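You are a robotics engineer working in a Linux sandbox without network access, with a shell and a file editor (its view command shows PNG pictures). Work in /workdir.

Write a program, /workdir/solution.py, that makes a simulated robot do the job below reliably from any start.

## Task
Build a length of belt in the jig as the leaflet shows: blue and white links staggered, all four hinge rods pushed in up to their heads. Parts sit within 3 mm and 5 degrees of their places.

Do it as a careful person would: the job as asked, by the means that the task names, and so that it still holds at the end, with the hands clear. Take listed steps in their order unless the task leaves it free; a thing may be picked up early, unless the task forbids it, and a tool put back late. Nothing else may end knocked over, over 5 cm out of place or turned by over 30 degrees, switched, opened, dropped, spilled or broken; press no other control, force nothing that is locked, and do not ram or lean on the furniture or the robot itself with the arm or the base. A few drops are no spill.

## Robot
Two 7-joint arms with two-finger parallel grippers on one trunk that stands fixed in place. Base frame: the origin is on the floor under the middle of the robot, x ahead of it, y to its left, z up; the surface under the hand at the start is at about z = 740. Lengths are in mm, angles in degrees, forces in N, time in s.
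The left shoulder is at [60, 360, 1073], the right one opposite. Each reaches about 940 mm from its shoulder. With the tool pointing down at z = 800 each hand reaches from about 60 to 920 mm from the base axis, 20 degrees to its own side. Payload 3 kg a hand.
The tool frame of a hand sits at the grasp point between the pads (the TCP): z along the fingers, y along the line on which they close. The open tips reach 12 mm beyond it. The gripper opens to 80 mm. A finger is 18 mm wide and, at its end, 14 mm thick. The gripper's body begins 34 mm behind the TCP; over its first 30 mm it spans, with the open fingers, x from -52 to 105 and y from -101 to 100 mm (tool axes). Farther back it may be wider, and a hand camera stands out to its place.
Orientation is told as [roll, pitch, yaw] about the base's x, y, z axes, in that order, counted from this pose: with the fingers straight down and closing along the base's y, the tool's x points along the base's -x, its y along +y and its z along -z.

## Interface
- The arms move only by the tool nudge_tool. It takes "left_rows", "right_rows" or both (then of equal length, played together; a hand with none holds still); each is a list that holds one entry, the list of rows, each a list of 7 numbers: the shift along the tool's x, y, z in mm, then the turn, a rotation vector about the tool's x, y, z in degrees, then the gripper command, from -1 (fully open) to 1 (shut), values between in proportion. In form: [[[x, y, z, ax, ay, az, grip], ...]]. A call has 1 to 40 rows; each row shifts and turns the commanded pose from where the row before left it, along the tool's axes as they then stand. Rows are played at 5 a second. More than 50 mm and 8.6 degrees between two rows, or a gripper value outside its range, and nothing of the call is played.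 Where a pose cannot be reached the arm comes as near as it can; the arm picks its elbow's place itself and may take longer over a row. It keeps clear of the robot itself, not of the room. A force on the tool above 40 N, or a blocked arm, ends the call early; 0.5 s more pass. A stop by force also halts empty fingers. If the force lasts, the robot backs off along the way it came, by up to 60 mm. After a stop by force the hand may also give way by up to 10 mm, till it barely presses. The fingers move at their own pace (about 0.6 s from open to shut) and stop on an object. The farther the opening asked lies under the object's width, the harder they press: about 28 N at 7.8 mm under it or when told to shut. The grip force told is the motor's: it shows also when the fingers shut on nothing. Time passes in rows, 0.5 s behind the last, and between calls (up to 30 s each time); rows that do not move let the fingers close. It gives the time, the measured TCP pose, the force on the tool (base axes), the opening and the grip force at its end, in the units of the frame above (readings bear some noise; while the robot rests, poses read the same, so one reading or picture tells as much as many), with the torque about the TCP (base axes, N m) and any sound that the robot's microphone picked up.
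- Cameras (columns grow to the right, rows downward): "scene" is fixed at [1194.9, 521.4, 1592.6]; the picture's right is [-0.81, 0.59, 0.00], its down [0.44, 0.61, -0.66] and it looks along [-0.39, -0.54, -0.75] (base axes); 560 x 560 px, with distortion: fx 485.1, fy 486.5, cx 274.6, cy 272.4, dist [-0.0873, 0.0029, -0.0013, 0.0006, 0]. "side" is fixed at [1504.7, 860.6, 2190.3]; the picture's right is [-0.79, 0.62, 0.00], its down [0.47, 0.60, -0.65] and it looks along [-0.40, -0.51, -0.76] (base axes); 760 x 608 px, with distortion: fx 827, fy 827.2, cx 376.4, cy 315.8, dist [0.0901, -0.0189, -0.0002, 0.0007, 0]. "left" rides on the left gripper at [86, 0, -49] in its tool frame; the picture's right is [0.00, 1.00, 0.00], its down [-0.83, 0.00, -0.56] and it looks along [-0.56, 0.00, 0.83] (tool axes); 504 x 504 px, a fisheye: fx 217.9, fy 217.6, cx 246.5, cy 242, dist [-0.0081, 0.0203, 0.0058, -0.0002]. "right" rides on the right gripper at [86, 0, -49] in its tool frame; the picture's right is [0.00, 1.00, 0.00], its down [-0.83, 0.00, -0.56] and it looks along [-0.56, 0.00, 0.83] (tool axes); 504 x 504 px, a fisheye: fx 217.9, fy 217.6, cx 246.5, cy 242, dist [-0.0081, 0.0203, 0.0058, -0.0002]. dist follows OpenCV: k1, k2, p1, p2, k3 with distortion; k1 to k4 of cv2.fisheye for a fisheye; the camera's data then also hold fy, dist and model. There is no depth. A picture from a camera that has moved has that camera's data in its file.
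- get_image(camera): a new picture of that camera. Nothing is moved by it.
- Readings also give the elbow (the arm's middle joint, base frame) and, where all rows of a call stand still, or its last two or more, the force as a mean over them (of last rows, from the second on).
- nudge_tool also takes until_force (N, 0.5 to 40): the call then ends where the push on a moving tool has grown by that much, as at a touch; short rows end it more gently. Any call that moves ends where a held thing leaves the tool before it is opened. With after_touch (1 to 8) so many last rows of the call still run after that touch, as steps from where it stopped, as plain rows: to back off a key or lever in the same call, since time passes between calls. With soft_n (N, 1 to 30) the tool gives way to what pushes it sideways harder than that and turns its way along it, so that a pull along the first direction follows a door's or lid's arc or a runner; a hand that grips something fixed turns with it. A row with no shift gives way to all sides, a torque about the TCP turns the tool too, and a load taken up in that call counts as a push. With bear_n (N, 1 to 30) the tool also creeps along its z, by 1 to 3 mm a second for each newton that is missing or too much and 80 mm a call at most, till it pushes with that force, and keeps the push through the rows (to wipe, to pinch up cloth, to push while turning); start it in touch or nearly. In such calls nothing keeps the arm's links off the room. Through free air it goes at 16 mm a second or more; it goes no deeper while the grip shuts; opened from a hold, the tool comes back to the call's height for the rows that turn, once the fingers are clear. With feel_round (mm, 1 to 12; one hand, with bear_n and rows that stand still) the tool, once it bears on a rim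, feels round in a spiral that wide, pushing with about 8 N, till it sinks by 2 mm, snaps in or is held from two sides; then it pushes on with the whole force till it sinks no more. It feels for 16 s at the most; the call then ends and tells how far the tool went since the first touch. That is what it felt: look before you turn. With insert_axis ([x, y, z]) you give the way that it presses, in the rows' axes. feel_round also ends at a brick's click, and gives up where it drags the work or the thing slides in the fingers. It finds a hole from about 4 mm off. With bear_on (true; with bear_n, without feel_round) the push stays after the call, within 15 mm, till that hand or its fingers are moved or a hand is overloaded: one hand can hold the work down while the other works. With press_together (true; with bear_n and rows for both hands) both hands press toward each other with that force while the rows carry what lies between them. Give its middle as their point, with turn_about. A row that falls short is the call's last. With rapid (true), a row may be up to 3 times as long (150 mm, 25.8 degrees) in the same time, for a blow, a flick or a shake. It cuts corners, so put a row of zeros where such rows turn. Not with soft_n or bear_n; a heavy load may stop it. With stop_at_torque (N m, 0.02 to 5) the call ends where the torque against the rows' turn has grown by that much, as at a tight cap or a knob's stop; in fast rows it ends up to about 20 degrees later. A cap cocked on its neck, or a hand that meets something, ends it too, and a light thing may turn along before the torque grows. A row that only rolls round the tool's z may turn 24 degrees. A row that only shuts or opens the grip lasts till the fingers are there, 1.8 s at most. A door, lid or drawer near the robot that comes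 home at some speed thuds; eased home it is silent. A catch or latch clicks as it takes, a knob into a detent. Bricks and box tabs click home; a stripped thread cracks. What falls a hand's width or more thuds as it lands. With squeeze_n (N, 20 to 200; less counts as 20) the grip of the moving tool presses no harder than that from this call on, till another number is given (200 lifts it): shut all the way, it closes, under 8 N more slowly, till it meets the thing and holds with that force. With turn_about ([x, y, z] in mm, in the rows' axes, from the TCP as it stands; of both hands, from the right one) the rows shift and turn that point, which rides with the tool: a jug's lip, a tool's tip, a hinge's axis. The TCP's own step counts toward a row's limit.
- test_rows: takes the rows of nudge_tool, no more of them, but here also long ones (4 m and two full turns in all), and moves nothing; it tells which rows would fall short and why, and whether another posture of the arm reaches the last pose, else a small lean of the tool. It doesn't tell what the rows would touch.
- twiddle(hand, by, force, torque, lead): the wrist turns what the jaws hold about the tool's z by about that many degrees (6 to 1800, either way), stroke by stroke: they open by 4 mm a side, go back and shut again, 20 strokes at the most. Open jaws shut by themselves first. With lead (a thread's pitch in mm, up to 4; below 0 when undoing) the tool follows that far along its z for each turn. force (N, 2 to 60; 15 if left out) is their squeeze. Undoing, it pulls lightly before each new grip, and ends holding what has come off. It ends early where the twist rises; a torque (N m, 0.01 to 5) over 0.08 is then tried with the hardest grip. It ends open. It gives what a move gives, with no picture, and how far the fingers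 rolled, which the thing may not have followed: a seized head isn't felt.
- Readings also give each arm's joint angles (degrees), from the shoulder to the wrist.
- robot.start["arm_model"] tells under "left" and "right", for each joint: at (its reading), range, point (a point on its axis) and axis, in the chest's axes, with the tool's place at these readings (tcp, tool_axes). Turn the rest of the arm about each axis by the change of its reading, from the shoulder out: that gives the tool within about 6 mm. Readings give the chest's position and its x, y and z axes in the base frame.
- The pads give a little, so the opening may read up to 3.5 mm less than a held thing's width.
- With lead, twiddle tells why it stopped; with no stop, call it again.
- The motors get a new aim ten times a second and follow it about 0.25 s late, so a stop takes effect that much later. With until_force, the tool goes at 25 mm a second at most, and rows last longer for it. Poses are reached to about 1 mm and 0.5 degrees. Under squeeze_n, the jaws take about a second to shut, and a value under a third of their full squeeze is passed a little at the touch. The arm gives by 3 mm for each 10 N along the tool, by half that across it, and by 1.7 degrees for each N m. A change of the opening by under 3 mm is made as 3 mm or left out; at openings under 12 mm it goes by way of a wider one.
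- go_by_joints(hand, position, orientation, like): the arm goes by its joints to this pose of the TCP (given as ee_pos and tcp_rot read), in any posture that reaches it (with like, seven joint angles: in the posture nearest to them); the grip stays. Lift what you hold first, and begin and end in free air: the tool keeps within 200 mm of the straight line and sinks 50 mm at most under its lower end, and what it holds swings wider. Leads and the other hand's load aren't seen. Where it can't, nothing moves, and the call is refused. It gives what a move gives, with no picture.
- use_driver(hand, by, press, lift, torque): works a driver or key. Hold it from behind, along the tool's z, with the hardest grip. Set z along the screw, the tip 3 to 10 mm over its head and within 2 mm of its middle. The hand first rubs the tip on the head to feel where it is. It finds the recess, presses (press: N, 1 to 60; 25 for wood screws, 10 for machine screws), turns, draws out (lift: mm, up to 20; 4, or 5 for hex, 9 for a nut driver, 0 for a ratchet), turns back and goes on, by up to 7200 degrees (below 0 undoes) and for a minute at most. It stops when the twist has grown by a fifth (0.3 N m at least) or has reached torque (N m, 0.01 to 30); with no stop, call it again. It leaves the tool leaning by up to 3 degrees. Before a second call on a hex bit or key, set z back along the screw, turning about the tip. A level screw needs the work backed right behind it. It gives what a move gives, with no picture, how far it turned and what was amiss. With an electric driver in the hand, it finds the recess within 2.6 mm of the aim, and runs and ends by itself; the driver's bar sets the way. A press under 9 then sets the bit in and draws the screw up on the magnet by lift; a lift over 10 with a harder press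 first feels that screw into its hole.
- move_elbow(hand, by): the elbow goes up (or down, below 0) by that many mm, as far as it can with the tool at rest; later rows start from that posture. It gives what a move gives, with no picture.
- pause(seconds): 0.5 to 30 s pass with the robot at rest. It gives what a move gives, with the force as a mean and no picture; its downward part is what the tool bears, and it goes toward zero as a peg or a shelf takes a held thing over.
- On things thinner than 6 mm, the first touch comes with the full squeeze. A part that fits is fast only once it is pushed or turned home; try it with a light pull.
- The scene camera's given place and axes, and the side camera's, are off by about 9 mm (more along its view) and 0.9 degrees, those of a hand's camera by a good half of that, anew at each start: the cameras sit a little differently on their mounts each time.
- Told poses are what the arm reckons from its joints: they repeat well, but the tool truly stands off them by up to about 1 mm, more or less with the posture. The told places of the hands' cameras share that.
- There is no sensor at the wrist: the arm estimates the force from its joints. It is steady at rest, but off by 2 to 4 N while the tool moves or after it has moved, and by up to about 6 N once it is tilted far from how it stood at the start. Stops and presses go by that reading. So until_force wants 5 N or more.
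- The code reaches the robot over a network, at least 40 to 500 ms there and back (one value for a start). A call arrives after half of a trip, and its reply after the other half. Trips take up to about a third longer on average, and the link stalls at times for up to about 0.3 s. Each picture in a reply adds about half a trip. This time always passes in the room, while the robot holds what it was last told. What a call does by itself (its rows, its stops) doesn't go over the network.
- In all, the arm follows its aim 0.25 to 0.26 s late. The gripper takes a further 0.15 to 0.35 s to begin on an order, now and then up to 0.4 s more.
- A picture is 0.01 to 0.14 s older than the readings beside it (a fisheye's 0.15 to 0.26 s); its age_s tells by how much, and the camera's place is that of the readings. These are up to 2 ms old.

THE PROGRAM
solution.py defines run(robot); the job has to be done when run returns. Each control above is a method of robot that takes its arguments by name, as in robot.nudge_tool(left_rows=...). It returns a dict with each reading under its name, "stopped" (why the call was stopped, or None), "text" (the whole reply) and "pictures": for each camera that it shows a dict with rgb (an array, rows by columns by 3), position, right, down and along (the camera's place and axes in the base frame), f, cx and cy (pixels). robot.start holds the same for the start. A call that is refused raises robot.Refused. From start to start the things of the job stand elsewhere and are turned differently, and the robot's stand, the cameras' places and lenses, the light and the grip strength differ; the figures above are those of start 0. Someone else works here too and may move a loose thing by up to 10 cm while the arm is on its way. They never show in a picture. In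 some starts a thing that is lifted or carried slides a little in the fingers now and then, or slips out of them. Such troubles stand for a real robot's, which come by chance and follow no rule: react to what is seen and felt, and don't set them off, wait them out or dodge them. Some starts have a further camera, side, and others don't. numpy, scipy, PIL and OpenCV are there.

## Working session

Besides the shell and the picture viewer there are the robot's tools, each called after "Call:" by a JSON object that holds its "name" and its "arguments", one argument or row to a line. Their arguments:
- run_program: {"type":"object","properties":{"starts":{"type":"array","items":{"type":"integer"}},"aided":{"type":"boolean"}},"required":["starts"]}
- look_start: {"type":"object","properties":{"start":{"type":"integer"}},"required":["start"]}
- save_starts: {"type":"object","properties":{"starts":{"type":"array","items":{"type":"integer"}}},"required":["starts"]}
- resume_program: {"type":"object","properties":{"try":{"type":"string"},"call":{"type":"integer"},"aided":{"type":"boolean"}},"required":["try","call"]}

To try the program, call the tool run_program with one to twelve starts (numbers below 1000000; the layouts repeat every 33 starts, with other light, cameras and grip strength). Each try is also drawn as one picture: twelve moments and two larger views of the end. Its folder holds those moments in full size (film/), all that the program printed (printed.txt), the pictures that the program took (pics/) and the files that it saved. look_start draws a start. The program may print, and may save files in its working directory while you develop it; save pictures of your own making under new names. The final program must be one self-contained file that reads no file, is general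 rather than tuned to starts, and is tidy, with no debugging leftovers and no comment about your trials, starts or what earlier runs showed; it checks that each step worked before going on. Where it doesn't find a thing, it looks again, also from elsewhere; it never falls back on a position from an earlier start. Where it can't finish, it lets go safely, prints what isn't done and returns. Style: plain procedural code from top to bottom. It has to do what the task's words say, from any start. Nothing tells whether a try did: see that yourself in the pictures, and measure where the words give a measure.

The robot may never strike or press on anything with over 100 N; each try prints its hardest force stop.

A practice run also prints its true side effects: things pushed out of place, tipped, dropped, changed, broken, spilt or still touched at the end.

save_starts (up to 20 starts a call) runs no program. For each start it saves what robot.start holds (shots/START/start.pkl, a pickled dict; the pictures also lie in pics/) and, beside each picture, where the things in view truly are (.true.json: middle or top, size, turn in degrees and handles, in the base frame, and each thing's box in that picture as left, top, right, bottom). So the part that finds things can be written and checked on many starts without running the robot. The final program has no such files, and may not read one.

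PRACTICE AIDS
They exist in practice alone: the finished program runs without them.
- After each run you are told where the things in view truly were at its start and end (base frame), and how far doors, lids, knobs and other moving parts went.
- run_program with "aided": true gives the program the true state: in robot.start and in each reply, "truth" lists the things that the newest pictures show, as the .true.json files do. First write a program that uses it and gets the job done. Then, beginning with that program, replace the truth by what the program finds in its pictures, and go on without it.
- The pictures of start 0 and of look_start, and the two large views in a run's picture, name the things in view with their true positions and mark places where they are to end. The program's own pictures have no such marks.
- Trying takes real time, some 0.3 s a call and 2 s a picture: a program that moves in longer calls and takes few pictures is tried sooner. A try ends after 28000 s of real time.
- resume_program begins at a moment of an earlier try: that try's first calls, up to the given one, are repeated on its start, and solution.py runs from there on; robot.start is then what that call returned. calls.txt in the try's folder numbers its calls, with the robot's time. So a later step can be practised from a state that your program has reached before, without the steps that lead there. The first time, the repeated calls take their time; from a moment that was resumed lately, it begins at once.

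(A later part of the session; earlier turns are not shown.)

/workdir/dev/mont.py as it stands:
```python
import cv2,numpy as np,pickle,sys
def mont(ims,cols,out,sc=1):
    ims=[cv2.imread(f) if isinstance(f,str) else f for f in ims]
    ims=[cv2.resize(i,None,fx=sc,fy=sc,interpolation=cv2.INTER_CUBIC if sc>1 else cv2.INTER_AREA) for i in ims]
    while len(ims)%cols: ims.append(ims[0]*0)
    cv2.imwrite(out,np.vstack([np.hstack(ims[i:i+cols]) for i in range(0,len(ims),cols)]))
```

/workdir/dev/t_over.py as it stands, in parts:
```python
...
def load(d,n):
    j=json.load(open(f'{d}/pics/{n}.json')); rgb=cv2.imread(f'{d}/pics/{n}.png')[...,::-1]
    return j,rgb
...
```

```bash
cd /workdir; sed -n 1222,1351p solution.py; sed -n 1458,1571p solution.py; sed -n 1680,1790p solution.py
```

```text
def sighted(kind, pose, score=0.0):
    """A loose part; it also counts the tries to pick it up."""
    return SimpleNamespace(kind=kind, pose=pose, score=score, misses=0)


def core_of(part):
    return place(part.pose, [(-x, 0, 0) for x in range(0, 160, 10)] if part.kind == "rod" else
                 [(x, 0, 7) for x in np.linspace(-1, 1, 7) * (12.5 * CELLS[part.kind] - 15)])[:, :2]


def plausible(cell, part):
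    """Whether a find may be real: it lies on the bench or on the jig, and not in the room of a known part."""
    off_jig, off_leaflet = (room_at([solid], (*part.pose[:2, 3], TABLE + 3)) > 3 for solid in obstacles(cell)[:2])
    return off_leaflet and off_jig == (part.pose[2, 3] < TABLE + 25) and all(
        norm(core_of(part)[:, None] - core_of(known), axis=2).min() > (14 if "rod" in (part.kind, known.kind) else 32)
        for known in cell.loose)


def lacking(cell):
    """The kinds of part of which fewer are known than are still needed."""
    needed = [kind for k, (kind, _, _) in enumerate(LINK_PLACES) if k not in cell.laid]
    needed += ["rod" for y in HINGES if y not in cell.gaps]
    known = [needed_as(part.kind) for part in cell.loose]
    return [kind for kind in ("blue", "rod", "white") if known.count(kind) < needed.count(kind)]


def take_stock(cell, views):
    """Adds the lacking parts that these pictures show on the bench to those that are known."""
    for kind in lacking(cell):
        finds, others = [], screens(cell)
        for view in views:
            found = find_rods(view, others) if kind == "rod" else find_links(view, kind, TABLE, others)
            finds += [(quality - norm(pose[:3, 3] - view["eye"][:3, 3]) / 2000, pose) for pose, quality in found]
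        for score, pose in sorted(finds, key=lambda find: -find[0]):
            part = sighted(kind, pose, score)
            doubted = any(other.kind == kind and apart(other.pose, pose) < 10 for other in cell.doubted)
            if kind in lacking(cell) and not doubted and plausible(cell, part):
                cell.loose.append(part)


def survey(cell, overviews=OVERVIEWS):
    """Looks over the bench, from one place after another, till no part is lacking."""
    for first, hand in itertools.product(range(0, len(overviews), 2), HANDS):
        for x, y, yaw in overviews[first:first + 2]:
            if lacking(cell):
                take_stock(cell, [overview(cell, hand, x, y, yaw)])


def get_bearings(cell):
    """Finds the jig and the leaflet, calibrates the cameras and finds the parts; tells whether the jig was found."""
    views = [view_of(cell, hand, cell.reading["pictures"][hand]) for hand in HANDS]
    for first in range(0, len(OVERVIEWS), 2):
        views += [overview(cell, hand, *spot) for hand in HANDS for spot in OVERVIEWS[first:first + 2]]
        jig, quality = find_jig(views)
        if quality > 0.4:
            break
    else:
        return False
    cell.jig = flat(*jig[:2, 3], TABLE + JIG_HEIGHT, yaw_of(jig))
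    cell.leaflet = find_leaflet(views, cell.jig)
    close = [look_at(cell, hand, cell.jig[:3, 3], 150, twist) for hand in HANDS[::-1] for twist in (60, -40, -140)]
    for doubt in (16, 4):
        calibrate(cell, views + close, doubt)
    cell.leaflet = find_leaflet(views, cell.jig)
    take_stock(cell, views[2:] + close[1::3])
    survey(cell, OVERVIEWS[2:])
    cell.rests = [("rest", part.pose) for part in cell.loose if part.kind == "rod" and on_rest(part.pose)]
    return True


# ---------------------------------------------------------------- handling the parts

# What the fingers read on a link's rib, across an overturned link and on a rod's head.
GRIP_WIDTHS = {"blue": (3.5, 9), "white": (3.5, 9), "white on end": (3.5, 9), "white on back": (45, 52),
               "white on rib": (45, 52), "blue on back": (25, 53), "blue on rib": (25, 53), "rod": (9, 13.5)}


def forget(cell, part):
    cell.loose = [other for other in cell.loose if other is not part]


def surroundings(cell, but=None):
    return screens(cell) + [(part.kind, part.pose) for part in cell.loose if part is not but]


def look_about(cell, hand, wanted, middle):
    """Looks for a lacking part near this point, from three sides unless it is plain to see; it may lie on others."""
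    views, finds, others = [], [], surroundings(cell)
    freedoms = ROLLING if wanted == "rod" else LEVEL
    for twist in (-40, -130, 50):
        if not any(part.score > 0.72 for part in finds):
            views.append(look_at(cell, hand, np.r_[middle[:2], TABLE + 15], 190, twist))
            finds += [sighted(kind, pose) for kind, pose in find_lying(views[-1], wanted, others)]
            finds = [sighted(part.kind, *fit(views, part.kind, part.pose, freedoms, others))
                     for part in finds if plausible(cell, part)]
    if not any(part.score > 0.6 for part in finds):
        solids = [place(pose, corners) for kind, pose in others if kind != "leaflet"
                  for corners in SHAPES[kind]["solids"]]
        ground = relief(solids + [place(pose, BOUNDS["rest"]) for _, pose in cell.rests])
        finds.append(sighted(wanted, *find_fallen(views, wanted, middle, ground, others)))
    part = max(finds, key=lambda part: part.score)
    if part.score > 0.5:
        cell.loose.append(part)


def find_again(cell, hand, part):
    """Looks for a part that is not where it was: nearby, then all over the bench."""
    forget(cell, part)
    look_about(cell, hand, needed_as(part.kind), place(part.pose, BOUNDS[part.kind].mean(0)))
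    survey(cell)


def close_fit(cell, view, part):
    """The pose of a loose part in a close picture, and the quality of the fit."""
    others, rod = surroundings(cell, part), part.kind == "rod"
    poses = [part.pose @ flat(0, 0, 0, turn) for turn in (0, -4, 4, -8, 8)]
    if rod:
        poses += [pose @ flat(8 - ROD_TIP, 0, 0, 180) for pose in poses]
    radius = 12 if rod else 6 if part.pose[2, 3] > TABLE + 3 else 28
    level = best_fit([view], part.kind, poses, radius, others, ROLLING if rod else LEVEL)
    aslant = fit([view], part.kind, level[0], TUMBLING if rod else LOOSE, others)
    return aslant if level[1] < min(0.55, aslant[1] - 0.1) else level


def let_go(cell, hand, opening=None):
    """Opens the fingers, unless told otherwise just enough to free what they hold, and lifts the hand."""
    set_fingers(cell, hand, opening or max(cell.reading[hand + "_opening"] + 10, 22))
    rise(cell, hand, 45)


def seated(cell, view, jig, k):
    """Whether the picture shows a link lying properly in place k."""
    kind, x, y = LINK_PLACES[k]
    goal = jig @ flat(x, y, 0)
    pose, quality = fit([view], kind, goal, (2, 2, 2, 2, 2, 2), screens(cell, goal))
    error = inv(goal) @ pose
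    return quality > 0.45 and norm(error[:3, 3]) < 2.8 and norm(turn_of(error)) < 4


def check_links(cell, hand, places, twists):
    """Looks at laid links from one side after another; one that is not seen in its place counts as loose again."""
    for twist in twists:
        if places:
            middle = place(cell.jig, [(*LINK_PLACES[k][1:], 14) for k in places]).mean(0)
            view = look_at(cell, hand, middle, 130, twist) if twist else look(cell, hand)
            jig = jig_in(cell, view)
            places = [k for k in places if not seated(cell, view, jig, k)]
    for k in places:
        cell.laid.remove(k)
        kind, x, y = LINK_PLACES[k]
        find_again(cell, hand, sighted(kind, cell.jig @ flat(x, y, 0)))


def check_belt(cell):
    """Looks whether the laid links that no rod holds yet are still in their places."""
    free = [k for k in cell.laid if all(abs(LINK_PLACES[k][2] - y) > PITCH for y in cell.gaps)]
    check_links(cell, cell.last_hand, free, (-40, -130, 50))


def push_link(cell, link, plan, grip):
    """Lowers the comb beside the link and makes the planned stroke."""
    hand = plan.hand
    if creep(cell, hand, plan.stroke[0] @ grip) < 5:
        play(cell, hand, plan.stroke @ grip, 1, until_force=10)
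        link.pose = frame((plan.end - link.pose)[:3, 3] * (1, 1, 0)) @ link.pose
    rise(cell, hand, 45)


def sweep(cell, link, plan):
    """One go at sweeping a link that no grip reaches to a better spot; then it is looked for."""
    hand, comb = plan.hand, plan.part
    if comb is None:
        cell.opening[hand] = 0
        if travel(cell, hand, raised(plan.stroke[0], 45) @ plan.grip, list(plan.stroke @ plan.grip)):
            push_link(cell, link, plan, plan.grip)
    elif pick_up(cell, comb, plan):
        if carry(cell, hand, comb, raised(plan.stroke[0], 36), plan.stroke):
            see_in_hand(cell, look(cell, hand), comb)
            push_link(cell, link, plan, comb.grip)
        set_down(cell, hand, comb, plan.start)
    cell.sweeps += 1
    find_again(cell, hand, link)


def choose_link(cell, k):
    """The link to handle next and its plan; one that lies awkwardly is first brought to a better spot."""
    kind, x, y = LINK_PLACES[k]
    links = [part for part in cell.loose if part.kind in CELLS]
    fallen = [part for part in links if part.pose[2, 3] > TABLE + 3][:1]
    goal, solids = cell.jig @ flat(x, y, 0), obstacles(cell, *fallen)
    for part in fallen or links:
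        astray = part.kind in OVERTURNED or (fallen and part.kind != kind)
        if astray or plan_transfers([part.pose], part.pose, solids)[0].cost > 140:
            plan = plan_fetch(part.kind, part.pose, cell.jig, cell.jig, obstacles(cell, part))
            if plan.cost == np.inf and not fallen and cell.sweeps < 8:
                plan = plan_sweep(part, cell.loose, obstacles(cell, part))
            if plan.cost < np.inf:
                return part, plan
    links = [part for part in fallen or links if part.kind == kind]
    *plans, ideal = plan_transfers([part.pose for part in links] + [goal], goal, solids)
    ranks = [plan.cost + 5 * part.misses - 20 * part.score for part, plan in zip(links, plans)]
    for part, plan in ((links[n], plans[n]) for n in np.argsort(ranks)):
        if plan.cost > ideal.cost + 50:
            plan = cheapest([plan, plan_fetch(kind, part.pose, goal, cell.jig, obstacles(cell, part))])
        if plan.cost < np.inf:
            return part, plan
    return None, None


def lay_next_link(cell):
    """One go at the first empty place; tells whether there was a link to try."""
    k = min(set(range(len(LINK_PLACES))) - set(cell.laid))
    part, plan = choose_link(cell, k)
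    if part is None:
        return False
    hand = cell.last_hand = plan.hand
    if hasattr(plan, "stroke"):
        sweep(cell, part, plan)
        return True
    if not pick_up(cell, part, plan):
        return True
    if plan.end[2, 3] < TABLE + JIG_HEIGHT / 2:
        set_down(cell, hand, part, plan.end)
    elif lay_link(cell, hand, part, plan.end):
        forget(cell, part)
        cell.laid.append(k)
        check_links(cell, hand, [k], (None, -40, -130))
    else:
        blocked, solids, link = holding(cell, hand), obstacles(cell, part), measured(cell, hand) @ inv(part.grip)
        spots = free_spots(part.kind, link, plan.end, cell.jig, solids)
        set_down(cell, hand, part, best_spot(hand, measured(cell, hand), part.grip, spots, solids)[0])
        if blocked:
            check_belt(cell)
            for kind in lacking(cell):
                look_about(cell, hand, kind, plan.end[:3, 3])
    return True


# ---------------------------------------------------------------- the rods

# Where a rod's tip butts against a knuckle, the rod is tried again, turned by these angles about its head.
PECKS = [(0, 0), (0, 0), (-1, 0), (1, 0), (0, 1), (0, -1), (-1, 1), (-1, -1), (1, 1), (1, -1), (-2, 0), (2, 0)]


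def push_rod(cell, y):
    """Pushes on the head of the rod in this hinge with the shut fingers; tells whether there was a way to try."""
    hinge, first, last = cell.jig @ flat(ROD_HOME, y, 7), cell.gaps[y] + 12, -2.5 - 2 * min(cell.strokes[y], 2)
    choices = list(itertools.product((5, 14, 22, 30), ROLLS, (180, 0)))
    plan = plan_stroke(hinge, first, last, head_push, choices, obstacles(cell), cell.last_hand)
    if plan.cost == np.inf:
        return False
    hand, behind, home = plan.hand, hinge @ flat(first, 0, 0) @ plan.grip, hinge @ flat(last, 0, 0) @ plan.grip
    cell.opening[hand], cell.last_hand = 0, hand
    if travel(cell, hand, behind, [behind, home]):
        settle(cell, hand, behind, 0.7)
        cell.gaps[y] = max(last + creep(cell, hand, home, 10 + 2 * cell.strokes[y], 2), 0)
        move(cell, hand, frame(15 * hinge[:3, 0]) @ cell.aim[hand], 5, 0)
        rise(cell, hand, 45)
    return True


def draw_rod_back(cell, y):
    """Draws a rod that has jammed back by its head, so that the links settle; tells whether there was a way to try."""
    hinge, first = cell.jig @ flat(ROD_HOME, y, 7), max(cell.gaps[y], 15)
    choices = list(itertools.product((8, 14, 22), ROLLS, [4]))
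    plan = plan_stroke(hinge, first, max(LET_GO, first + 20), head_grip, choices, obstacles(cell), cell.last_hand)
    if plan.cost == np.inf:
        return False
    hand, (start, end) = plan.hand, (hinge @ flat(x, 0, 0) @ plan.grip for x in (first, max(LET_GO, first + 20)))
    cell.opening[hand], cell.last_hand = 24, hand
    if travel(cell, hand, raised(start, 25), [start, end]):
        if creep(cell, hand, start) < 3:
            set_fingers(cell, hand, 0)
            cell.gaps[y] += max(LET_GO - first, 20) - creep(cell, hand, end, 25)
        let_go(cell, hand, 24)
    return True


def finish_rod(cell, y):
    """One stroke on the rod in this hinge, then a look at it; tells whether there was a way to try."""
    jammed = cell.strokes[y] % 3 == 2 and cell.gaps[y] > 3
    if cell.strokes[y] == 7 or not (draw_rod_back(cell, y) if jammed else push_rod(cell, y)):
        return False
    cell.strokes[y] += 1
    for other in HINGES if len(cell.gaps) == len(HINGES) else [y]:
        head = cell.jig @ flat(ROD_HOME + cell.gaps[other], other, 7)
        if not measure_rod(cell, cell.last_hand, other):
            find_again(cell, cell.last_hand, sighted("rod", head))
    return True


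# ---------------------------------------------------------------- the job

def open_hinges(cell):
    return [y for y in HINGES if cell.gaps.get(y, ROD_TIP) > 1]


def try_next_step(cell):
    """One go at the first of the leaflet's steps that is not done; tells whether there was a way to try it."""
    y = open_hinges(cell)[0]
    if len(cell.laid) == len(LINK_PLACES) and y not in cell.gaps:
        check_belt(cell)
    if len(cell.laid) < len(LINK_PLACES):
        return lay_next_link(cell)
    return finish_rod(cell, y) if y in cell.gaps else start_rod(cell, y)


def build_belt(cell):
    """Works through the steps; one that didn't work comes up again, and when it is stuck it surveys the bench anew."""
    surveys = 0
    for attempt in range(60):
        if not open_hinges(cell) or surveys > 3:
            return
        if not try_next_step(cell):
            cell.loose, cell.doubted, surveys = [], [], surveys + 1
            survey(cell)
            for kind in lacking(cell):
                look_about(cell, HANDS[surveys % 2], kind, cell.jig[:3, 3])


def stand_clear(cell):
    """Lowers and lets go of whatever a hand still holds, and parks both hands."""
    for hand in HANDS:
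        if holding(cell, hand):
            creep(cell, hand, raised(cell.aim[hand], TABLE + 13 - cell.aim[hand][2, 3]))
            let_go(cell, hand)
    for hand in HANDS:
        park(cell, hand)


def run(robot):
    ARMS.update({hand: read_arm(robot.start, hand) for hand in HANDS})
    cell = SimpleNamespace(robot=robot, reading=robot.start, opening=dict.fromkeys(HANDS, 80), last_hand=HANDS[0],
                           jig=None, leaflet=None, rests=[], loose=[], doubted=[], laid=[], gaps={},
                           strokes=dict.fromkeys(HINGES, 0), sweeps=0)
    cell.aim = {hand: measured(cell, hand) for hand in HANDS}
    cell.told_mount = {hand: inv(cell.aim[hand]) @ camera_pose(robot.start["pictures"][hand]) for hand in HANDS}
    cell.mount = dict(cell.told_mount)
    try:
        if get_bearings(cell):
            build_belt(cell)
        else:
            print("Not done: the jig was not found.")
    except robot.Refused as refusal:
        print("Given up, for the robot refused a move:", refusal)
    stand_clear(cell)
    for k, (kind, _, _) in enumerate(LINK_PLACES):
        if k not in cell.laid:
            print(f"Not done: the {kind} link of row {k // 2 + 1} is not in its place.")
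    for y in open_hinges(cell):
        print(f"Not done: the rod behind row {HINGES.index(y) + 1} is not pushed home.")
```

```bash
cd /workdir; grep -v "settled\|stride\|  jig" runs/047_start141/log.txt | awk '/TESTDROP/{n=NR} {a[NR]=$0} END{for(i=n-2;i<=NR;i++)print a[i]}' | cut -c1-150 | grep -v "travel \[500\|travel \[770\|travel \[430" | head -48; grep " jig \[.*leaflet" runs/047_start141/log.txt; cat dev/h_res.py; sed -n 1155,1179p solution.py; grep -n "^OVERVIEWS" -A2 solution.py; grep -n "def find_lying" -A18 solution.py
```

```text
654s c347 #49 r gripped 5.10 43.90 [0.2, 0.8, -0.9]
654s c347 #49 r travel [732.7 36.1 834.3] 101.69 rows 15 top 836.01 swing 0 lift 0 berth 16
660s c351 #49 r TESTDROP white [-34.1 -72.5 36.0]
665s c354 #49 r LOST white [732.4 36.2 831.1] [-33.9 -72.2 61.1]
671s c356 #49 r FIND AGAIN white [732.4 36.2 831.1]
671s c356 #49 r travel [719.8 0.9 896.0] 70.51 rows 6 top 904.30 swing 0 lift 0 berth 16
675s c360 #50 r   about
675s c360 #50 r travel [732.1 36.3 900.9] 160.51 rows 15 top 900.90 swing 0 lift 0 berth 16
700s c364 #51 r   about
700s c364 #51 r travel [697.0 48.7 896.0] -19.49 rows 26 top 900.90 swing 0 lift 0 berth 16
725s c369 #52 r   about
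725s c369 #52 r FALLEN white 0.31 [717.8 116.2 781.5] 85.80 4.99
796s c397 #56 l travel [420.0 180.0 1065.0] -100.00 rows 15 top 1070.00 swing 0 lift 0 berth 16
800s c401 #57 l travel [640.0 450.0 1065.0] -0.00 rows 16 top 1065.00 swing 0 lift 0 berth 16
809s c408 #58 r travel [420.0 -180.0 1065.0] 100.00 rows 15 top 1070.00 swing 0 lift 0 berth 16
813s c412 #59 r travel [640.0 -450.0 1065.0] -0.00 rows 16 top 1065.00 swing 0 lift 0 berth 16
824s c419 #60 l travel [700.0 170.0 1065.0] -130.00 rows 19 top 1070.00 swing 0 lift 0 berth 16
831s c424 #61 l travel [400.0 480.0 1065.0] 60.00 rows 25 top 1065.00 swing 0 lift 0 berth 16
845s c432 #62 r travel [700.0 -170.0 1065.0] 130.00 rows 19 top 1070.00 swing 0 lift 0 berth 16
850s c437 #63 r travel [400.0 -480.0 1065.0] -60.00 rows 26 top 1065.00 swing 0 lift 0 berth 16
868s c449 #65  found rod [732.5 518.7 759.0] 63.57 0.37
868s c449 #65  found rod [824.0 472.0 759.0] 63.58 0.36
868s c449 #65  found rod [763.2 503.2 759.0] 63.74 0.36
868s c449 #65  found rod [793.4 488.4 759.0] 62.80 0.33
874s c453 #66  found blue [824.6 -85.8 740.0] 47.60 0.39
898s c469 #68 l travel [420.0 180.0 1065.0] -100.00 rows 15 top 1070.00 swing 0 lift 0 berth 16
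902s c473 #69 l travel [640.0 450.0 1065.0] -0.00 rows 16 top 1065.00 swing 0 lift 0 berth 16
911s c480 #70 r travel [420.0 -180.0 1065.0] 100.00 rows 15 top 1070.00 swing 0 lift 0 berth 16
915s c484 #71 r travel [640.0 -450.0 1065.0] -0.00 rows 16 top 1065.00 swing 0 lift 0 berth 16
926s c491 #72 l travel [700.0 170.0 1065.0] -130.00 rows 19 top 1070.00 swing 0 lift 0 berth 16
931s c496 #73 l travel [400.0 480.0 1065.0] 60.00 rows 26 top 1065.00 swing 0 lift 0 berth 16
945s c504 #74 r travel [700.0 -170.0 1065.0] 130.00 rows 19 top 1070.00 swing 0 lift 0 berth 16
950s c509 #75 r travel [400.0 -480.0 1065.0] -60.00 rows 26 top 1065.00 swing 0 lift 0 berth 16
958s c514 #76 r travel [650.9 33.8 896.0] 75.63 rows 26 top 1065.00 swing 0 lift 0 berth 16
966s c519 #77 r   about
966s c519 #77 r travel [696.5 60.8 896.0] 165.63 rows 13 top 896.00 swing 0 lift 0 berth 16
988s c523 #78 r   about
988s c523 #78 r travel [623.9 79.4 896.0] -14.37 rows 24 top 896.00 swing 0 lift 0 berth 16
1010s c528 #79 r   about
1010s c528 #79 r FALLEN white 0.34 [694.6 98.4 795.8] 18.79 41.53
1049s c536 #80  found rod [733.0 519.0 759.0] 63.43 0.37
1049s c536 #80  found rod [793.7 488.2 759.0] 63.65 0.36
1049s c536 #80  found rod [823.6 472.8 759.0] 62.47 0.34
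1049s c536 #80  found rod [762.6 503.7 759.0] 62.76 0.33
1055s c540 #81  found blue [824.6 -86.0 740.0] 47.47 0.38
1079s c556 #83 l travel [420.0 180.0 1065.0] -100.00 rows 15 top 1070.00 swing 0 lift 0 berth 16
1083s c560 #84 l travel [640.0 450.0 1065.0] -0.00 rows 16 top 1065.00 swing 0 lift 0 berth 16
1093s c567 #85 r travel [420.0 -180.0 1065.0] 100.00 rows 15 top 1070.00 swing 0 lift 0 berth 16
25s c23 #4  jig [648.4 68.0 765.6] 90.41 0.59 leaflet [462.4 100.1 740.0] 88.41


# test hook: tips blue links onto their backs, so that they have to be righted
RNG = np.random.default_rng(1)
FLIPS = [0]
real_step = try_next_step


def overturn(cell, part):
    solids = obstacles(cell, part)
    tipped = frame((-50, 0, 0), (0, 118, 0))
    tipped = raised(tipped, 1 - place(tipped, SHAPES["blue"]["points"])[:, 2].min())
    plans = []
    for hand, start in itertools.product(HANDS, (part.pose, part.pose @ HALF_TURN)):
        for grip in (rib_grip(-32, -35), rib_grip(45, -35, 180)):
            plans.append(SimpleNamespace(cost=effort(hand, [start @ grip], solids)[0] + RNG.uniform(0, 30), hand=hand, start=start, grip=grip, hold=tipped @ grip, opening=24))
    plan = cheapest(plans)
    if plan.cost > 90:
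        return False
    ends, costs = free_spots("blue", part.pose, cell.jig, cell.jig, solids)
    end, cost = best_spot(plan.hand, plan.start @ plan.grip, plan.hold, (ends, np.minimum(costs, 60) + RNG.uniform(0, 150, len(costs))), solids)
    if cost == np.inf:
        return False
    log(cell, plan.hand, "TESTFLIP", part.pose[:3, 3], end[:3, 3], yaw_of(end))
    cell.last_hand = plan.hand
    if pick_up(cell, part, plan):
        part.kind = "blue on rib"
        set_down(cell, plan.hand, part, end)
    return True


def try_next_step(cell):
    blues = [part for part in cell.loose if part.kind == "blue"]
    if FLIPS[0] < LIMIT * (1 + len(cell.laid) // 2) and not any(part.kind in OVERTURNED for part in cell.loose):
        FLIPS[0] += 1
        for k in RNG.permutation(len(blues)):
            if overturn(cell, blues[k]):
                return True
    return real_step(cell)


def start_rod(cell, y):
    cell.gaps[y] = 0
    return True


LIMIT = 1

FLIPS[0] = 0


def inner_run(robot):
    ARMS.update({hand: read_arm({'arm_model': {'left': {'at': [15.08, -3.27, 5.67, 132.41, 0.4, 50.86, 20.47], 'range': [[-164.0, 164.0], [-99.0, 99.0], [-164.0, 164.0], [6.0, 174.0], [-164.0, 164.0], [-33.0, 179.0], [-209.0, 119.0]], 'point': [[60.0, 360.0, 0.0], [60.0, 360.0, 0.0], [42.6, 364.7, 315.5], [119.6, 335.5, 320.2], [447.2, 212.5, 141.7], [447.2, 212.5, 141.7], [529.6, 181.8, 34.6]], 'axis': [[0.0, 0.0, -1.0], [0.2602, 0.9655, 0.0], [0.0551, -0.0148, -0.9984], [0.3541, 0.9352, 0.0056], [-0.7264, 0.2713, 0.6314], [0.35, 0.9367, 0.0003], [0.0002, -0.0003, 1.0]], 'slides': [False, False, False, False, False, False, False], 'tcp': [529.5, 181.8, -65.4], 'tool_axes': [[-1.0, 0.0004, 0.0002], [0.0004, 1.0, 0.0003], [-0.0002, 0.0003, -1.0]]}, 'right': {'at': [5.76, -12.18, 5.18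, 142.8, 1.42, 49.29, 9.86], 'range': [[-164.0, 164.0], [-99.0, 99.0], [-164.0, 164.0], [6.0, 174.0], [-164.0, 164.0], [-33.0, 179.0], [-209.0, 119.0]], 'point': [[60.0, -360.0, 0.0], [60.0, -360.0, 0.0], [-6.3, -366.7, 308.9], [72.8, -351.2, 326.2], [412.4, -289.9, 138.6], [412.4, -289.9, 138.6], [499.2, -274.8, 31.6]], 'axis': [[0.0, 0.0, 1.0], [-0.1004, 0.9949, 0.0], [-0.2099, -0.0212, 0.9775], [-0.1878, 0.982, -0.019], [0.7473, 0.1303, -0.6516], [-0.1719, 0.9851, -0.0002], [0.0008, -0.0001, -1.0]], 'slides': [False, False, False, False, False, False, False], 'tcp': [499.2, -274.8, -68.4], 'tool_axes': [[-1.0, -0.0006, -0.0008], [-0.0006, 1.0, -0.0001], [0.0008, -0.0001, -1.0]]}}, 'chest position': [0.0, 0.0, 1073.1], 'chest axes': [[1.0, 0.0, 0.0], [0.0, 1.0, 0.0], [0.0, 0.0, 1.0]]}, hand) for hand in HANDS})
    cell = SimpleNamespace(robot=robot, reading=robot.start, opening=dict.fromkeys(HANDS, 80), last_hand="right",
                           jig=np.array([[-0.0016678245464529784, -0.9999986091796739, 0.0, 710.1710667016665], [0.9999986091796739, -0.0016678245464529784, 0.0, -129.86256741658966], [0.0, 0.0, 1.0, 770.0], [0.0, 0.0, 0.0, 1.0]]), leaflet=np.array([[-0.03656625671637409, -0.9993312308087605, 0.0, 496.17141440674806], [0.9993312308087605, -0.03656625671637409, 0.0, -160.2795235532029], [0.0, 0.0, 1.0, 740.0], [0.0, 0.0, 0.0, 1.0]]), rests=[], loose=[], doubted=[], laid=[0, 1, 2, 3], gaps={},
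                           strokes=dict.fromkeys(HINGES, 0))
    cell.aim = {hand: measured(cell, hand) for hand in HANDS}
    cell.mount = {hand: np.array(m) for hand, m in {'right': [[-0.004159730013934618, -0.8247150940119009, -0.5655331204758501, 81.77331461147094], [0.999988211906671, -0.004847032866142184, -0.00028691478340535446, 3.7959975717708403], [-0.0025045346692689424, -0.5655276474066815, 0.8247255345414947, -50.48122236177721], [0.0, 0.0, 0.0, 1.0]], 'left': [[-0.003457097872778502, -0.8235236462074172, -0.5672714100071833, 87.71190998646182], [0.9999939660171703, -0.0026534749228208235, -0.002242097251352502, -1.1749263076068814], [0.00034117964269813494, -0.5672757382508739, 0.8235278504023877, -38.41915700891809], [0.0, 0.0, 0.0, 1.0]]}.items()}
    def add(kind, *pose):
        cell.loose.append(SimpleNamespace(kind=kind, pose=flat(*pose), score=0.8, misses=0))
    add("blue", 765.2, 35, 740, 1.2); add("white", 885.7, -231.2, 740, 9.7); add("white", 469.6, 145.5, 740, 19)
    for x, y in ((693.8, 226.7), (721, 247.1), (774.4, 288.8), (747.7, 268)):
        add("rod", x, y, 759, 127.4)
    cell.rests = [("rest", part.pose) for part in cell.loose if part.kind == "rod"]
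    find_again(cell, "right", SimpleNamespace(kind="blue", pose=flat(695, -229.3, 804.3)))
    build_belt(cell)
    stand_clear(cell)
    print(cell.laid)
def vantage(cell, hand, point, height, twist):
    """A pose within reach from which the hand's camera sees the point from about this height."""
    yaw, towards = heading_of(hand, point) + SIDE[hand] * twist, np.r_[unit((shoulder_of(hand) - point)[:2]), 0]
    choices = list(itertools.product((0, 20, -20, 40, -40), (0, 15), (0, 25, 50, 80, 120, 180), (0, 50, 120, 200)))
    poses = np.array([tool_at(*(point + back * towards + (0, 0, up)), yaw + turn, pitch)
                      for turn, pitch, back, up in choices]) @ frame((0.65 * height - 86, 0, 49 - height))
    angles, misses = joints_for(hand, poses, 0)
    costs = np.minimum(strain(hand, angles, misses), 500) + misses + abs(np.array(choices)) @ (0.5, 0.5, 0.6, 1)
    costs += 4 * np.maximum(lift_needed(hand, angles, obstacles(cell), [box(-10, 10, -57, 57, 0, 12)]) + 30, 0)
    return poses[costs.argmin()]


def look_at(cell, hand, point, height, twist=-40):
    cell.opening[hand] = 80
    travel(cell, hand, vantage(cell, hand, point, height, twist))
    return look(cell, hand)


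def overview(cell, hand, x, y, yaw):
    """A picture from high over the bench, where nothing is in the hand's way."""
    cell.opening[hand] = 80
    travel(cell, hand, tool_at(x, SIDE[hand] * y, TABLE + 325, SIDE[hand] * yaw))
    return look(cell, hand)


1136:OVERVIEWS = [(500, 290, 0), (770, 230, 0), (420, 180, -100), (640, 450, 0), (700, 170, -130), (400, 480, 60)]
1137-
1138-
505:def find_lying(view, wanted, others):
506-    """The wanted parts that seem to lie on the bench or in the jig, any way up: the kind and the pose of each."""
507-    if wanted == "rod":
508-        return [("rod", pose) for pose, _ in find_rods(view, others)]
509-    return [(kind, pose) for kind in CELLS if needed_as(kind) == wanted for height in (TABLE, TABLE + JIG_HEIGHT)
510-            for pose, _ in find_links(view, kind, height, others)]
511-
512-
513-def slid_along(views, rod):
514-    """A shaft looks alike all along: moves a rod along its line, either way round, to where its ends match too."""
515-    poses = [rod @ flat(x - ROD_TIP / 2, 0, 0, yaw) @ flat(ROD_TIP / 2, 0, 0)
516-             for x in range(-90, 91, 3) for yaw in (0, 180)]
517-    return best_fit(views, "rod", poses, 0, (), TUMBLING, 2)[0]
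518-
519-
520-def find_fallen(views, kind, middle, ground, others):
521-    """A part that has come to rest on other things near this point, level or aslant; and the quality of its fit."""
522-    if kind == "rod":
523-        yaws, origin, freedom = range(0, 360, 4), flat(ROD_TIP / 2, 0, 0), TUMBLING
```

```bash
cd /workdir; cat dev/off.py | head -40; cat dev/t_lying.py | head -40; python3 - <<'E'
import pickle,glob,cv2,numpy as np
V=pickle.load(open('runs/047_start141/views.pkl','rb'))
pics=sorted(p for p in glob.glob('runs/047_start141/pics/*.png') if not p.split('/')[-1].startswith('000'))
print(len(V),len(pics))
T=[cv2.resize(cv2.imread(pics[i]),(530,530)) for i in (49,50,51,76,77,78)]
cv2.imwrite('/tmp/m141.png',np.vstack([np.hstack(T[:3]),np.hstack(T[3:])]))
E
```

```text
import sys,pickle,json,glob,time
from p1_vision import *
from mont import mont
def toolpose(r,h):
    M=np.eye(4); M[:3,:3]=Rotation.from_euler('xyz',r[h+'_tcp_rot'],degrees=True).as_matrix()@np.diag([-1.,1,-1]); M[:3,3]=r[h+'_ee_pos']; return M
def mkview(p,r,h):
    E=np.eye(4); E[:3,:3]=Rotation.from_matrix(np.array([p['right'],p['down'],p['along']]).T).as_matrix(); E[:3,3]=p['position']
    return dict(p,image=p['rgb'].astype(np.float32),eye=E,tool=toolpose(r,h),gripper=gripper_planes(r[h+'_opening']),fields={},hand=h)
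def startviews(s):
    d=pickle.load(open(f'/workdir/shots/{s}/start.pkl','rb')); return [mkview(d['pictures'][h],d,h) for h in HANDS]
def truth(s):
    th={}
    for f in glob.glob(f'/workdir/shots/{s}/pics/*.true.json'):
        for t in json.load(open(f))['things']: th[(t['name'],tuple(t['centre']))]=t
    return list(th.values())
def draw(view,things,sc=2,others=()):
    img=cv2.resize(np.clip(view['image'],0,255).astype(np.uint8),None,fx=sc,fy=sc,interpolation=cv2.INTER_CUBIC)
    for kind,pose in things:
        i=visible_edges(view,kind,pose,others); uv=(pixels(view,place(inv(view['eye'])@pose,SHAPES[kind]['points'][i]))+.5)*sc-.5
        for u in uv: cv2.circle(img,(int(round(u[0]*16)),int(round(u[1]*16))),12,(255,0,0),-1,cv2.LINE_AA,4)
    return img[::-1,::-1,::-1].copy()
import sys,pickle,glob,time,numpy as np,cv2
src=open('/tmp/dbg.py').read(); g={'__name__':'offline'}; exec(src,g)
globals().update({k:v for k,v in g.items() if not k.startswith('__')})
for run in sys.argv[1:]:
  d=f'/workdir/runs/{run}/'
  K=pickle.load(open(d+'views.pkl','rb'))
  for F in pickle.load(open(d+'fallen.pkl','rb'))[:4]:
    if F['kind']=='rod': continue
    views=[dict(K[n],image=K[n]['rgb'].astype(np.float32),fields={}) for n in F['views']]
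    t=time.time(); fs=sorted(find_lying(views,F['kind'],F['others']),key=lambda f:-f[2])
    p,q=F['found']
    print(run,F['kind'],F['middle'].round(),'was',None if p is None else p[:3,3].round(),round(q,2),round(time.time()-t),[(k,p[:3,3].round().tolist(),round(yaw_of(p)),round(q,2)) for k,p,q in fs[:5]],flush=True)
124 124
```

View /tmp/m141.png

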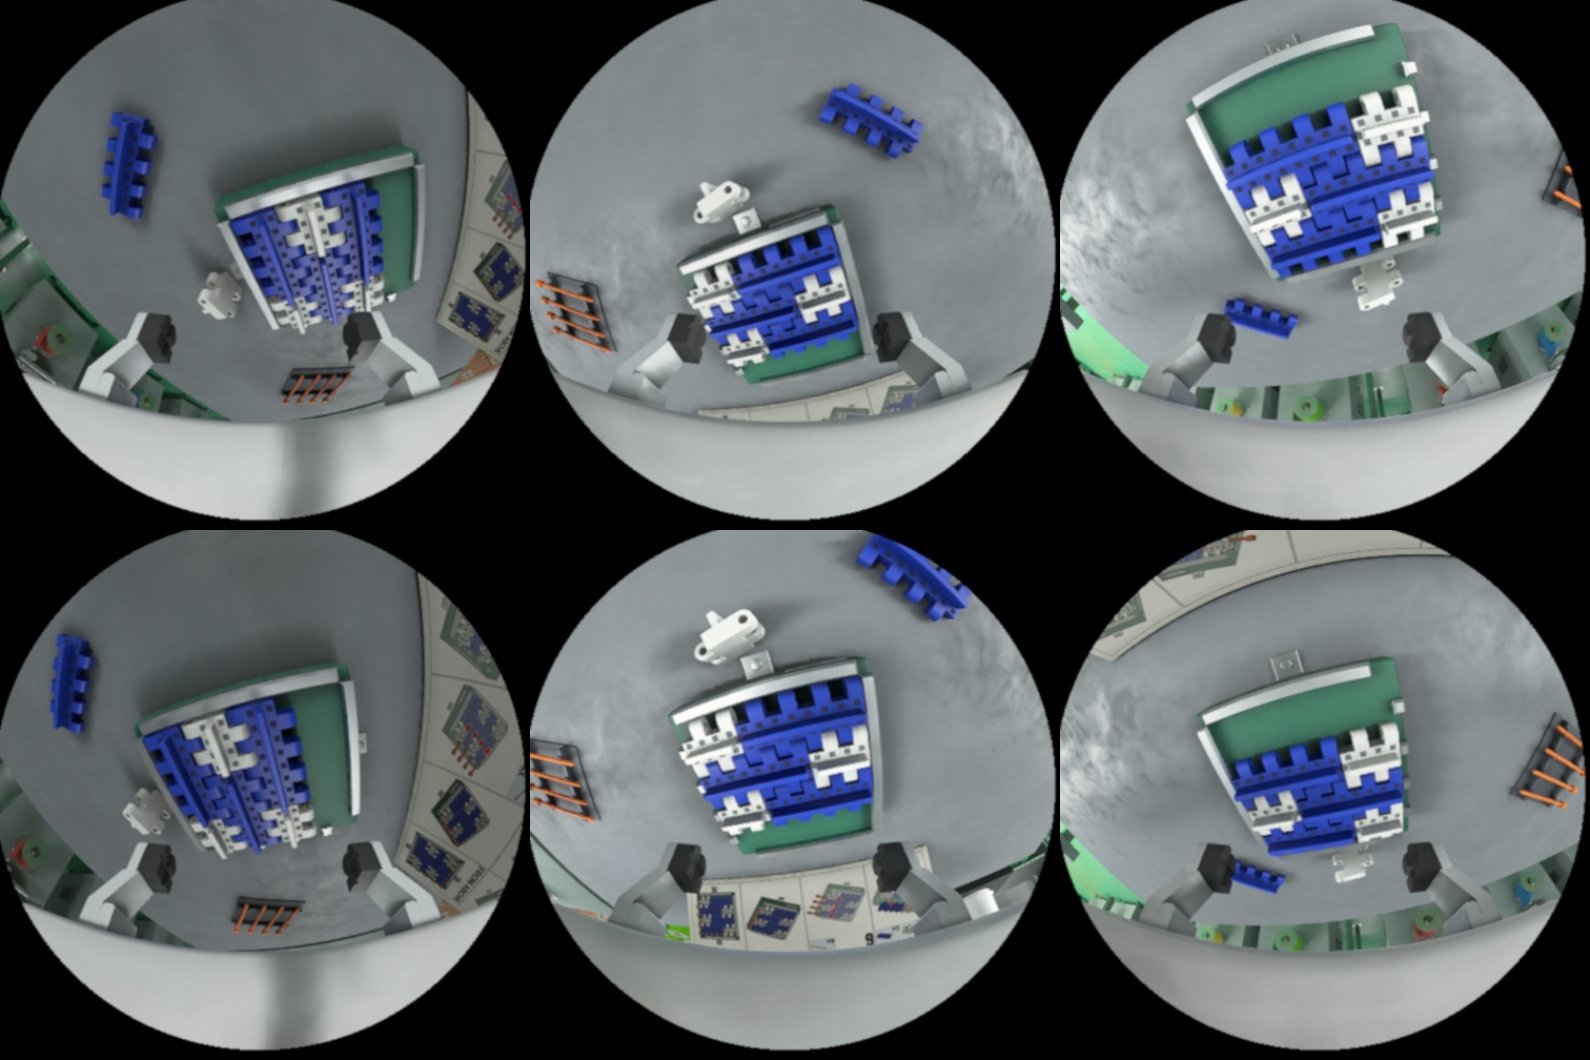

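```bash
cd /workdir; sed -n 150,215p solution.py; grep -n "^def " solution.py | sed -n 12,42p | tr '\n' ' '; sed -n '/^def find_links/,/^def /p' solution.py; sed -n '/^def top_view/,/^def /p' solution.py; sed -n 520,553p solution.py
```

```text
def rod_shape():
    """A rod: the origin in the middle of its head, the tip towards -x."""
    def turned(*rings):
        angles = np.arange(28) * np.pi / 14 + 0.01
        return np.array([(x, radius * np.cos(a), radius * np.sin(a)) for x, radius in rings for a in angles])

    return make_shape([turned((-7.7, 6.05), (7.7, 6.05)), turned((-7, 3.03), (-150, 3.03), (-155.6, 0.9))], step=4)


def leaflet_shape():
    """The leaflet's stand: the origin in the middle of its front foot, the face rising towards +y."""
    normal = (0, -0.891, 0.454)
    corners = [(-210, 0, 1), (210, 0, 1), (210, 135, 265), (-210, 135, 265)]
    outline = [(corners[k - 1], corners[k], normal, 0) for k in range(4)]
    stand = np.array(corners + [(-210, 193, 0), (210, 193, 0)], float)
    return make_shape([], outline, [stand - (0, -1, 1)], step=6)


def needed_as(kind):
    return kind.split()[0]


# The poses in which a link may lie after a fall; each counts as a kind of link, and is righted about its y axis.
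OVERTURNED = {"white on end": frame((10, 0, 24.55), (0, -90, 0)),
              "white on back": frame((0, 0, 23.9), (0, -144, 0)) @ flat(0, 0, 0, 90),
              "white on rib": frame((0, 0, 27.4), (0, -180, 0)) @ flat(0, 0, 0, 90),
              "blue on back": frame((0, -4, 23.9), (-144, 0, 0)),
              "blue on rib": frame((0, 0, 27.4), (-180, 0, 0))}
# How many knuckles a link has on each side.
CELLS = {kind: 4 if needed_as(kind) == "blue" else 2 for kind in ("blue", "white", *OVERTURNED)}
SHAPES = {"jig": jig_shape(), "rod": rod_shape(), "leaflet": leaflet_shape(),
          **{kind: link_shape(cells, OVERTURNED.get(kind, frame())) for kind, cells in CELLS.items()}}
# The points on which a part may come to rest.
FEET = {kind: [(side * x, side * y, 0) for side in (-1, 1) for end in 12.5 * cells - 6.25 - 25 * np.arange(cells)
               for x, y in ((end, 19), (end, 7), (end - 12.5, 7))] for kind, cells in CELLS.items()}
FEET["rod"] = [(4, 0, -6), (-4, 0, -6)] + [(x, 0, -3) for x in range(-150, -10, 4)]


def gripper_planes(opening):
    """What the gripper hides from its own camera, in the tool's frame."""
    gap = opening / 2
    solids = [box(-30, 14, -102, 102, -100, -31.5)]
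    for side in (-1, 1):
        solids.append(box(-10.5, 10.5, side * (gap - 1.5), side * (gap + 15.5), -10.5, 13))
        solids.append(np.vstack([box(-11, 11, side * (gap + 6), side * (gap + 16), -9, -7),
                                 box(-13, 13, side * (gap + 10), side * (gap + 30), -36, -22)]))
    return planes_of(solids)


# ---------------------------------------------------------------- pictures

def pixels(view, points):
    """Where points, given in the camera's frame, show in a fisheye picture."""
    radius = np.hypot(points[..., 0], points[..., 1]) + 1e-9
    angle = np.arctan2(radius, points[..., 2])
    scale = angle * np.polyval([*view["dist"][3::-1], 1], angle * angle) / radius
    return np.stack([view["f"] * scale * points[..., 0] + view["cx"],
                     view["fy"] * scale * points[..., 1] + view["cy"]], -1)


def in_picture(view, spots):
    rows, columns = view["image"].shape[:2]
    return ((np.hypot(spots[..., 0] - view["cx"], spots[..., 1] - view["cy"]) < 0.48 * columns)
            & (spots.min(-1) > 4) & (spots.max(-1) < rows - 5))

93:def make_shape(solids, lines=(), plain=(), step=2.5): 125:def link_shape(cells, pose): 141:def jig_shape(): 151:def rod_shape(): 160:def leaflet_shape(): 169:def needed_as(kind): 189:def gripper_planes(opening): 202:def pixels(view, points): 211:def in_picture(view, spots): 217:def sample(image, spots, how=cv2.INTER_LINEAR): 222:def layer(view, kind): 234:def hidden(planes, points, eye, grow=0.0): 244:def in_sight(view, points, others=()): 254:def visible_edges(view, kind, pose, others=()): 264:def edges_in_picture(view, kind, pose, index): 274:def match_edges(view, kind, pose, index, reach): 308:def fit(views, kind, pose, freedom=LEVEL, others=(), reaches=(4, 4, 3, 3, 2, 2, 2)): 326:def edge_field(view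, kind, blur): 337:def search(views, kind, poses, radius, step, blur=1.0, others=(), ground=None): 366:def on_map(points): 371:def relief(solids): 379:def from_above(view, height, others=()): 391:def patches(mask, least, most): 397:def find_jig(views): 414:def find_leaflet(views, jig): 421:def tinted(colours, seen, kind): 435:def best_fit(views, kind, poses, radius, others, freedom=LEVEL, tries=3): 443:def find_links(view, kind, height, others): 456:def lying_rod(head, direction, height): 462:def orange_at(view, pose, strips): 467:def orange_across(view, point, direction): def find_links(view, kind, height, others):
    """The links of this kind that stand at this height, each with the quality of its fit."""
    coloured = tinted(*from_above(view, height + 13, others), needed_as(kind))
    density = cv2.GaussianBlur(coloured.astype(np.float32), (0, 0), 4 + 1.5 * CELLS[kind])
    peaks = (density > 0.12) & (density == cv2.dilate(density, np.ones((21, 21), np.uint8)))
    peaks &= norm(MAP - view["eye"][:2, 3], axis=2) < 420
    yaws = range(0, 360 if kind in OVERTURNED else 180, 9)
    found = [best_fit([view], kind, [flat(*spot, height, yaw) for yaw in yaws], 20, others)
             for spot in MAP[peaks][np.argsort(-density[peaks])[:10]]]
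    return [(pose, quality) for pose, quality in found
            if quality > 0.5 and in_sight(view, place(pose, SHAPES[kind]["points"][::9]), others).mean() > 0.75]


def lying_rod(head, direction, height):
def find_fallen(views, kind, middle, ground, others):
    """A part that has come to rest on other things near this point, level or aslant; and the quality of its fit."""
    if kind == "rod":
        yaws, origin, freedom = range(0, 360, 4), flat(ROD_TIP / 2, 0, 0), TUMBLING
        leans = [[(0, pitch, 0) for pitch in pitches] for pitches in ((0, 6, -6), (12, -12, 18, -18, 24, -24))]
    else:
        yaws, origin, freedom = range(0, 180, 9), frame(), LOOSE
        leans = [[(x, y, 0) for x in range(-48, 49, 12) for y in range(-48, 49, 12) if low <= np.hypot(x, y) < high]
                 for low, high in ((0, 1), (1, 20), (20, 40), (40, 50))]
    tiles = [middle[:2] + (x, y) for x in (-54, 0, 54) for y in (-54, 0, 54)]
    best = (None, 0.0)
    for turns in leans:
        poses = [flat(*tile, TABLE + JIG_HEIGHT, yaw) @ frame(turn=turn) @ origin
                 for tile in tiles for yaw in yaws for turn in turns]
        for _, pose in search(views, kind, poses, 27, 3, 2.0, (), ground)[:12]:
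            nearby = [pose @ inv(origin) @ flat(0, 0, up, yaw * yaws.step) @ origin
                      for up in (0, -3) for yaw in (0, -0.3, 0.3)]
            pose, _ = best_fit(views, kind, nearby, 4, (), freedom, 1)
            if kind == "rod":
                pose = slid_along(views, pose)
            feet = place(pose, FEET[kind])
            if (sample(ground, on_map(feet[None]))[0] > feet[:, 2] + 5).mean() < 0.25:
                best = max(best, fit(views, kind, pose, freedom, others), key=lambda entry: entry[1])
        if best[1] > 0.68:
            break
    return best


# ---------------------------------------------------------------- reach and clearance

SIDE = {"left": 1, "right": -1}
ARMS = {}                           # each arm's joints, as the robot tells them at the start
MISSED = []                         # poses of the tool at which a grip has failed
SWINGS = (0, 25, -25, 50)           # readings of the third joint to choose from; it turns the elbow outwards
```

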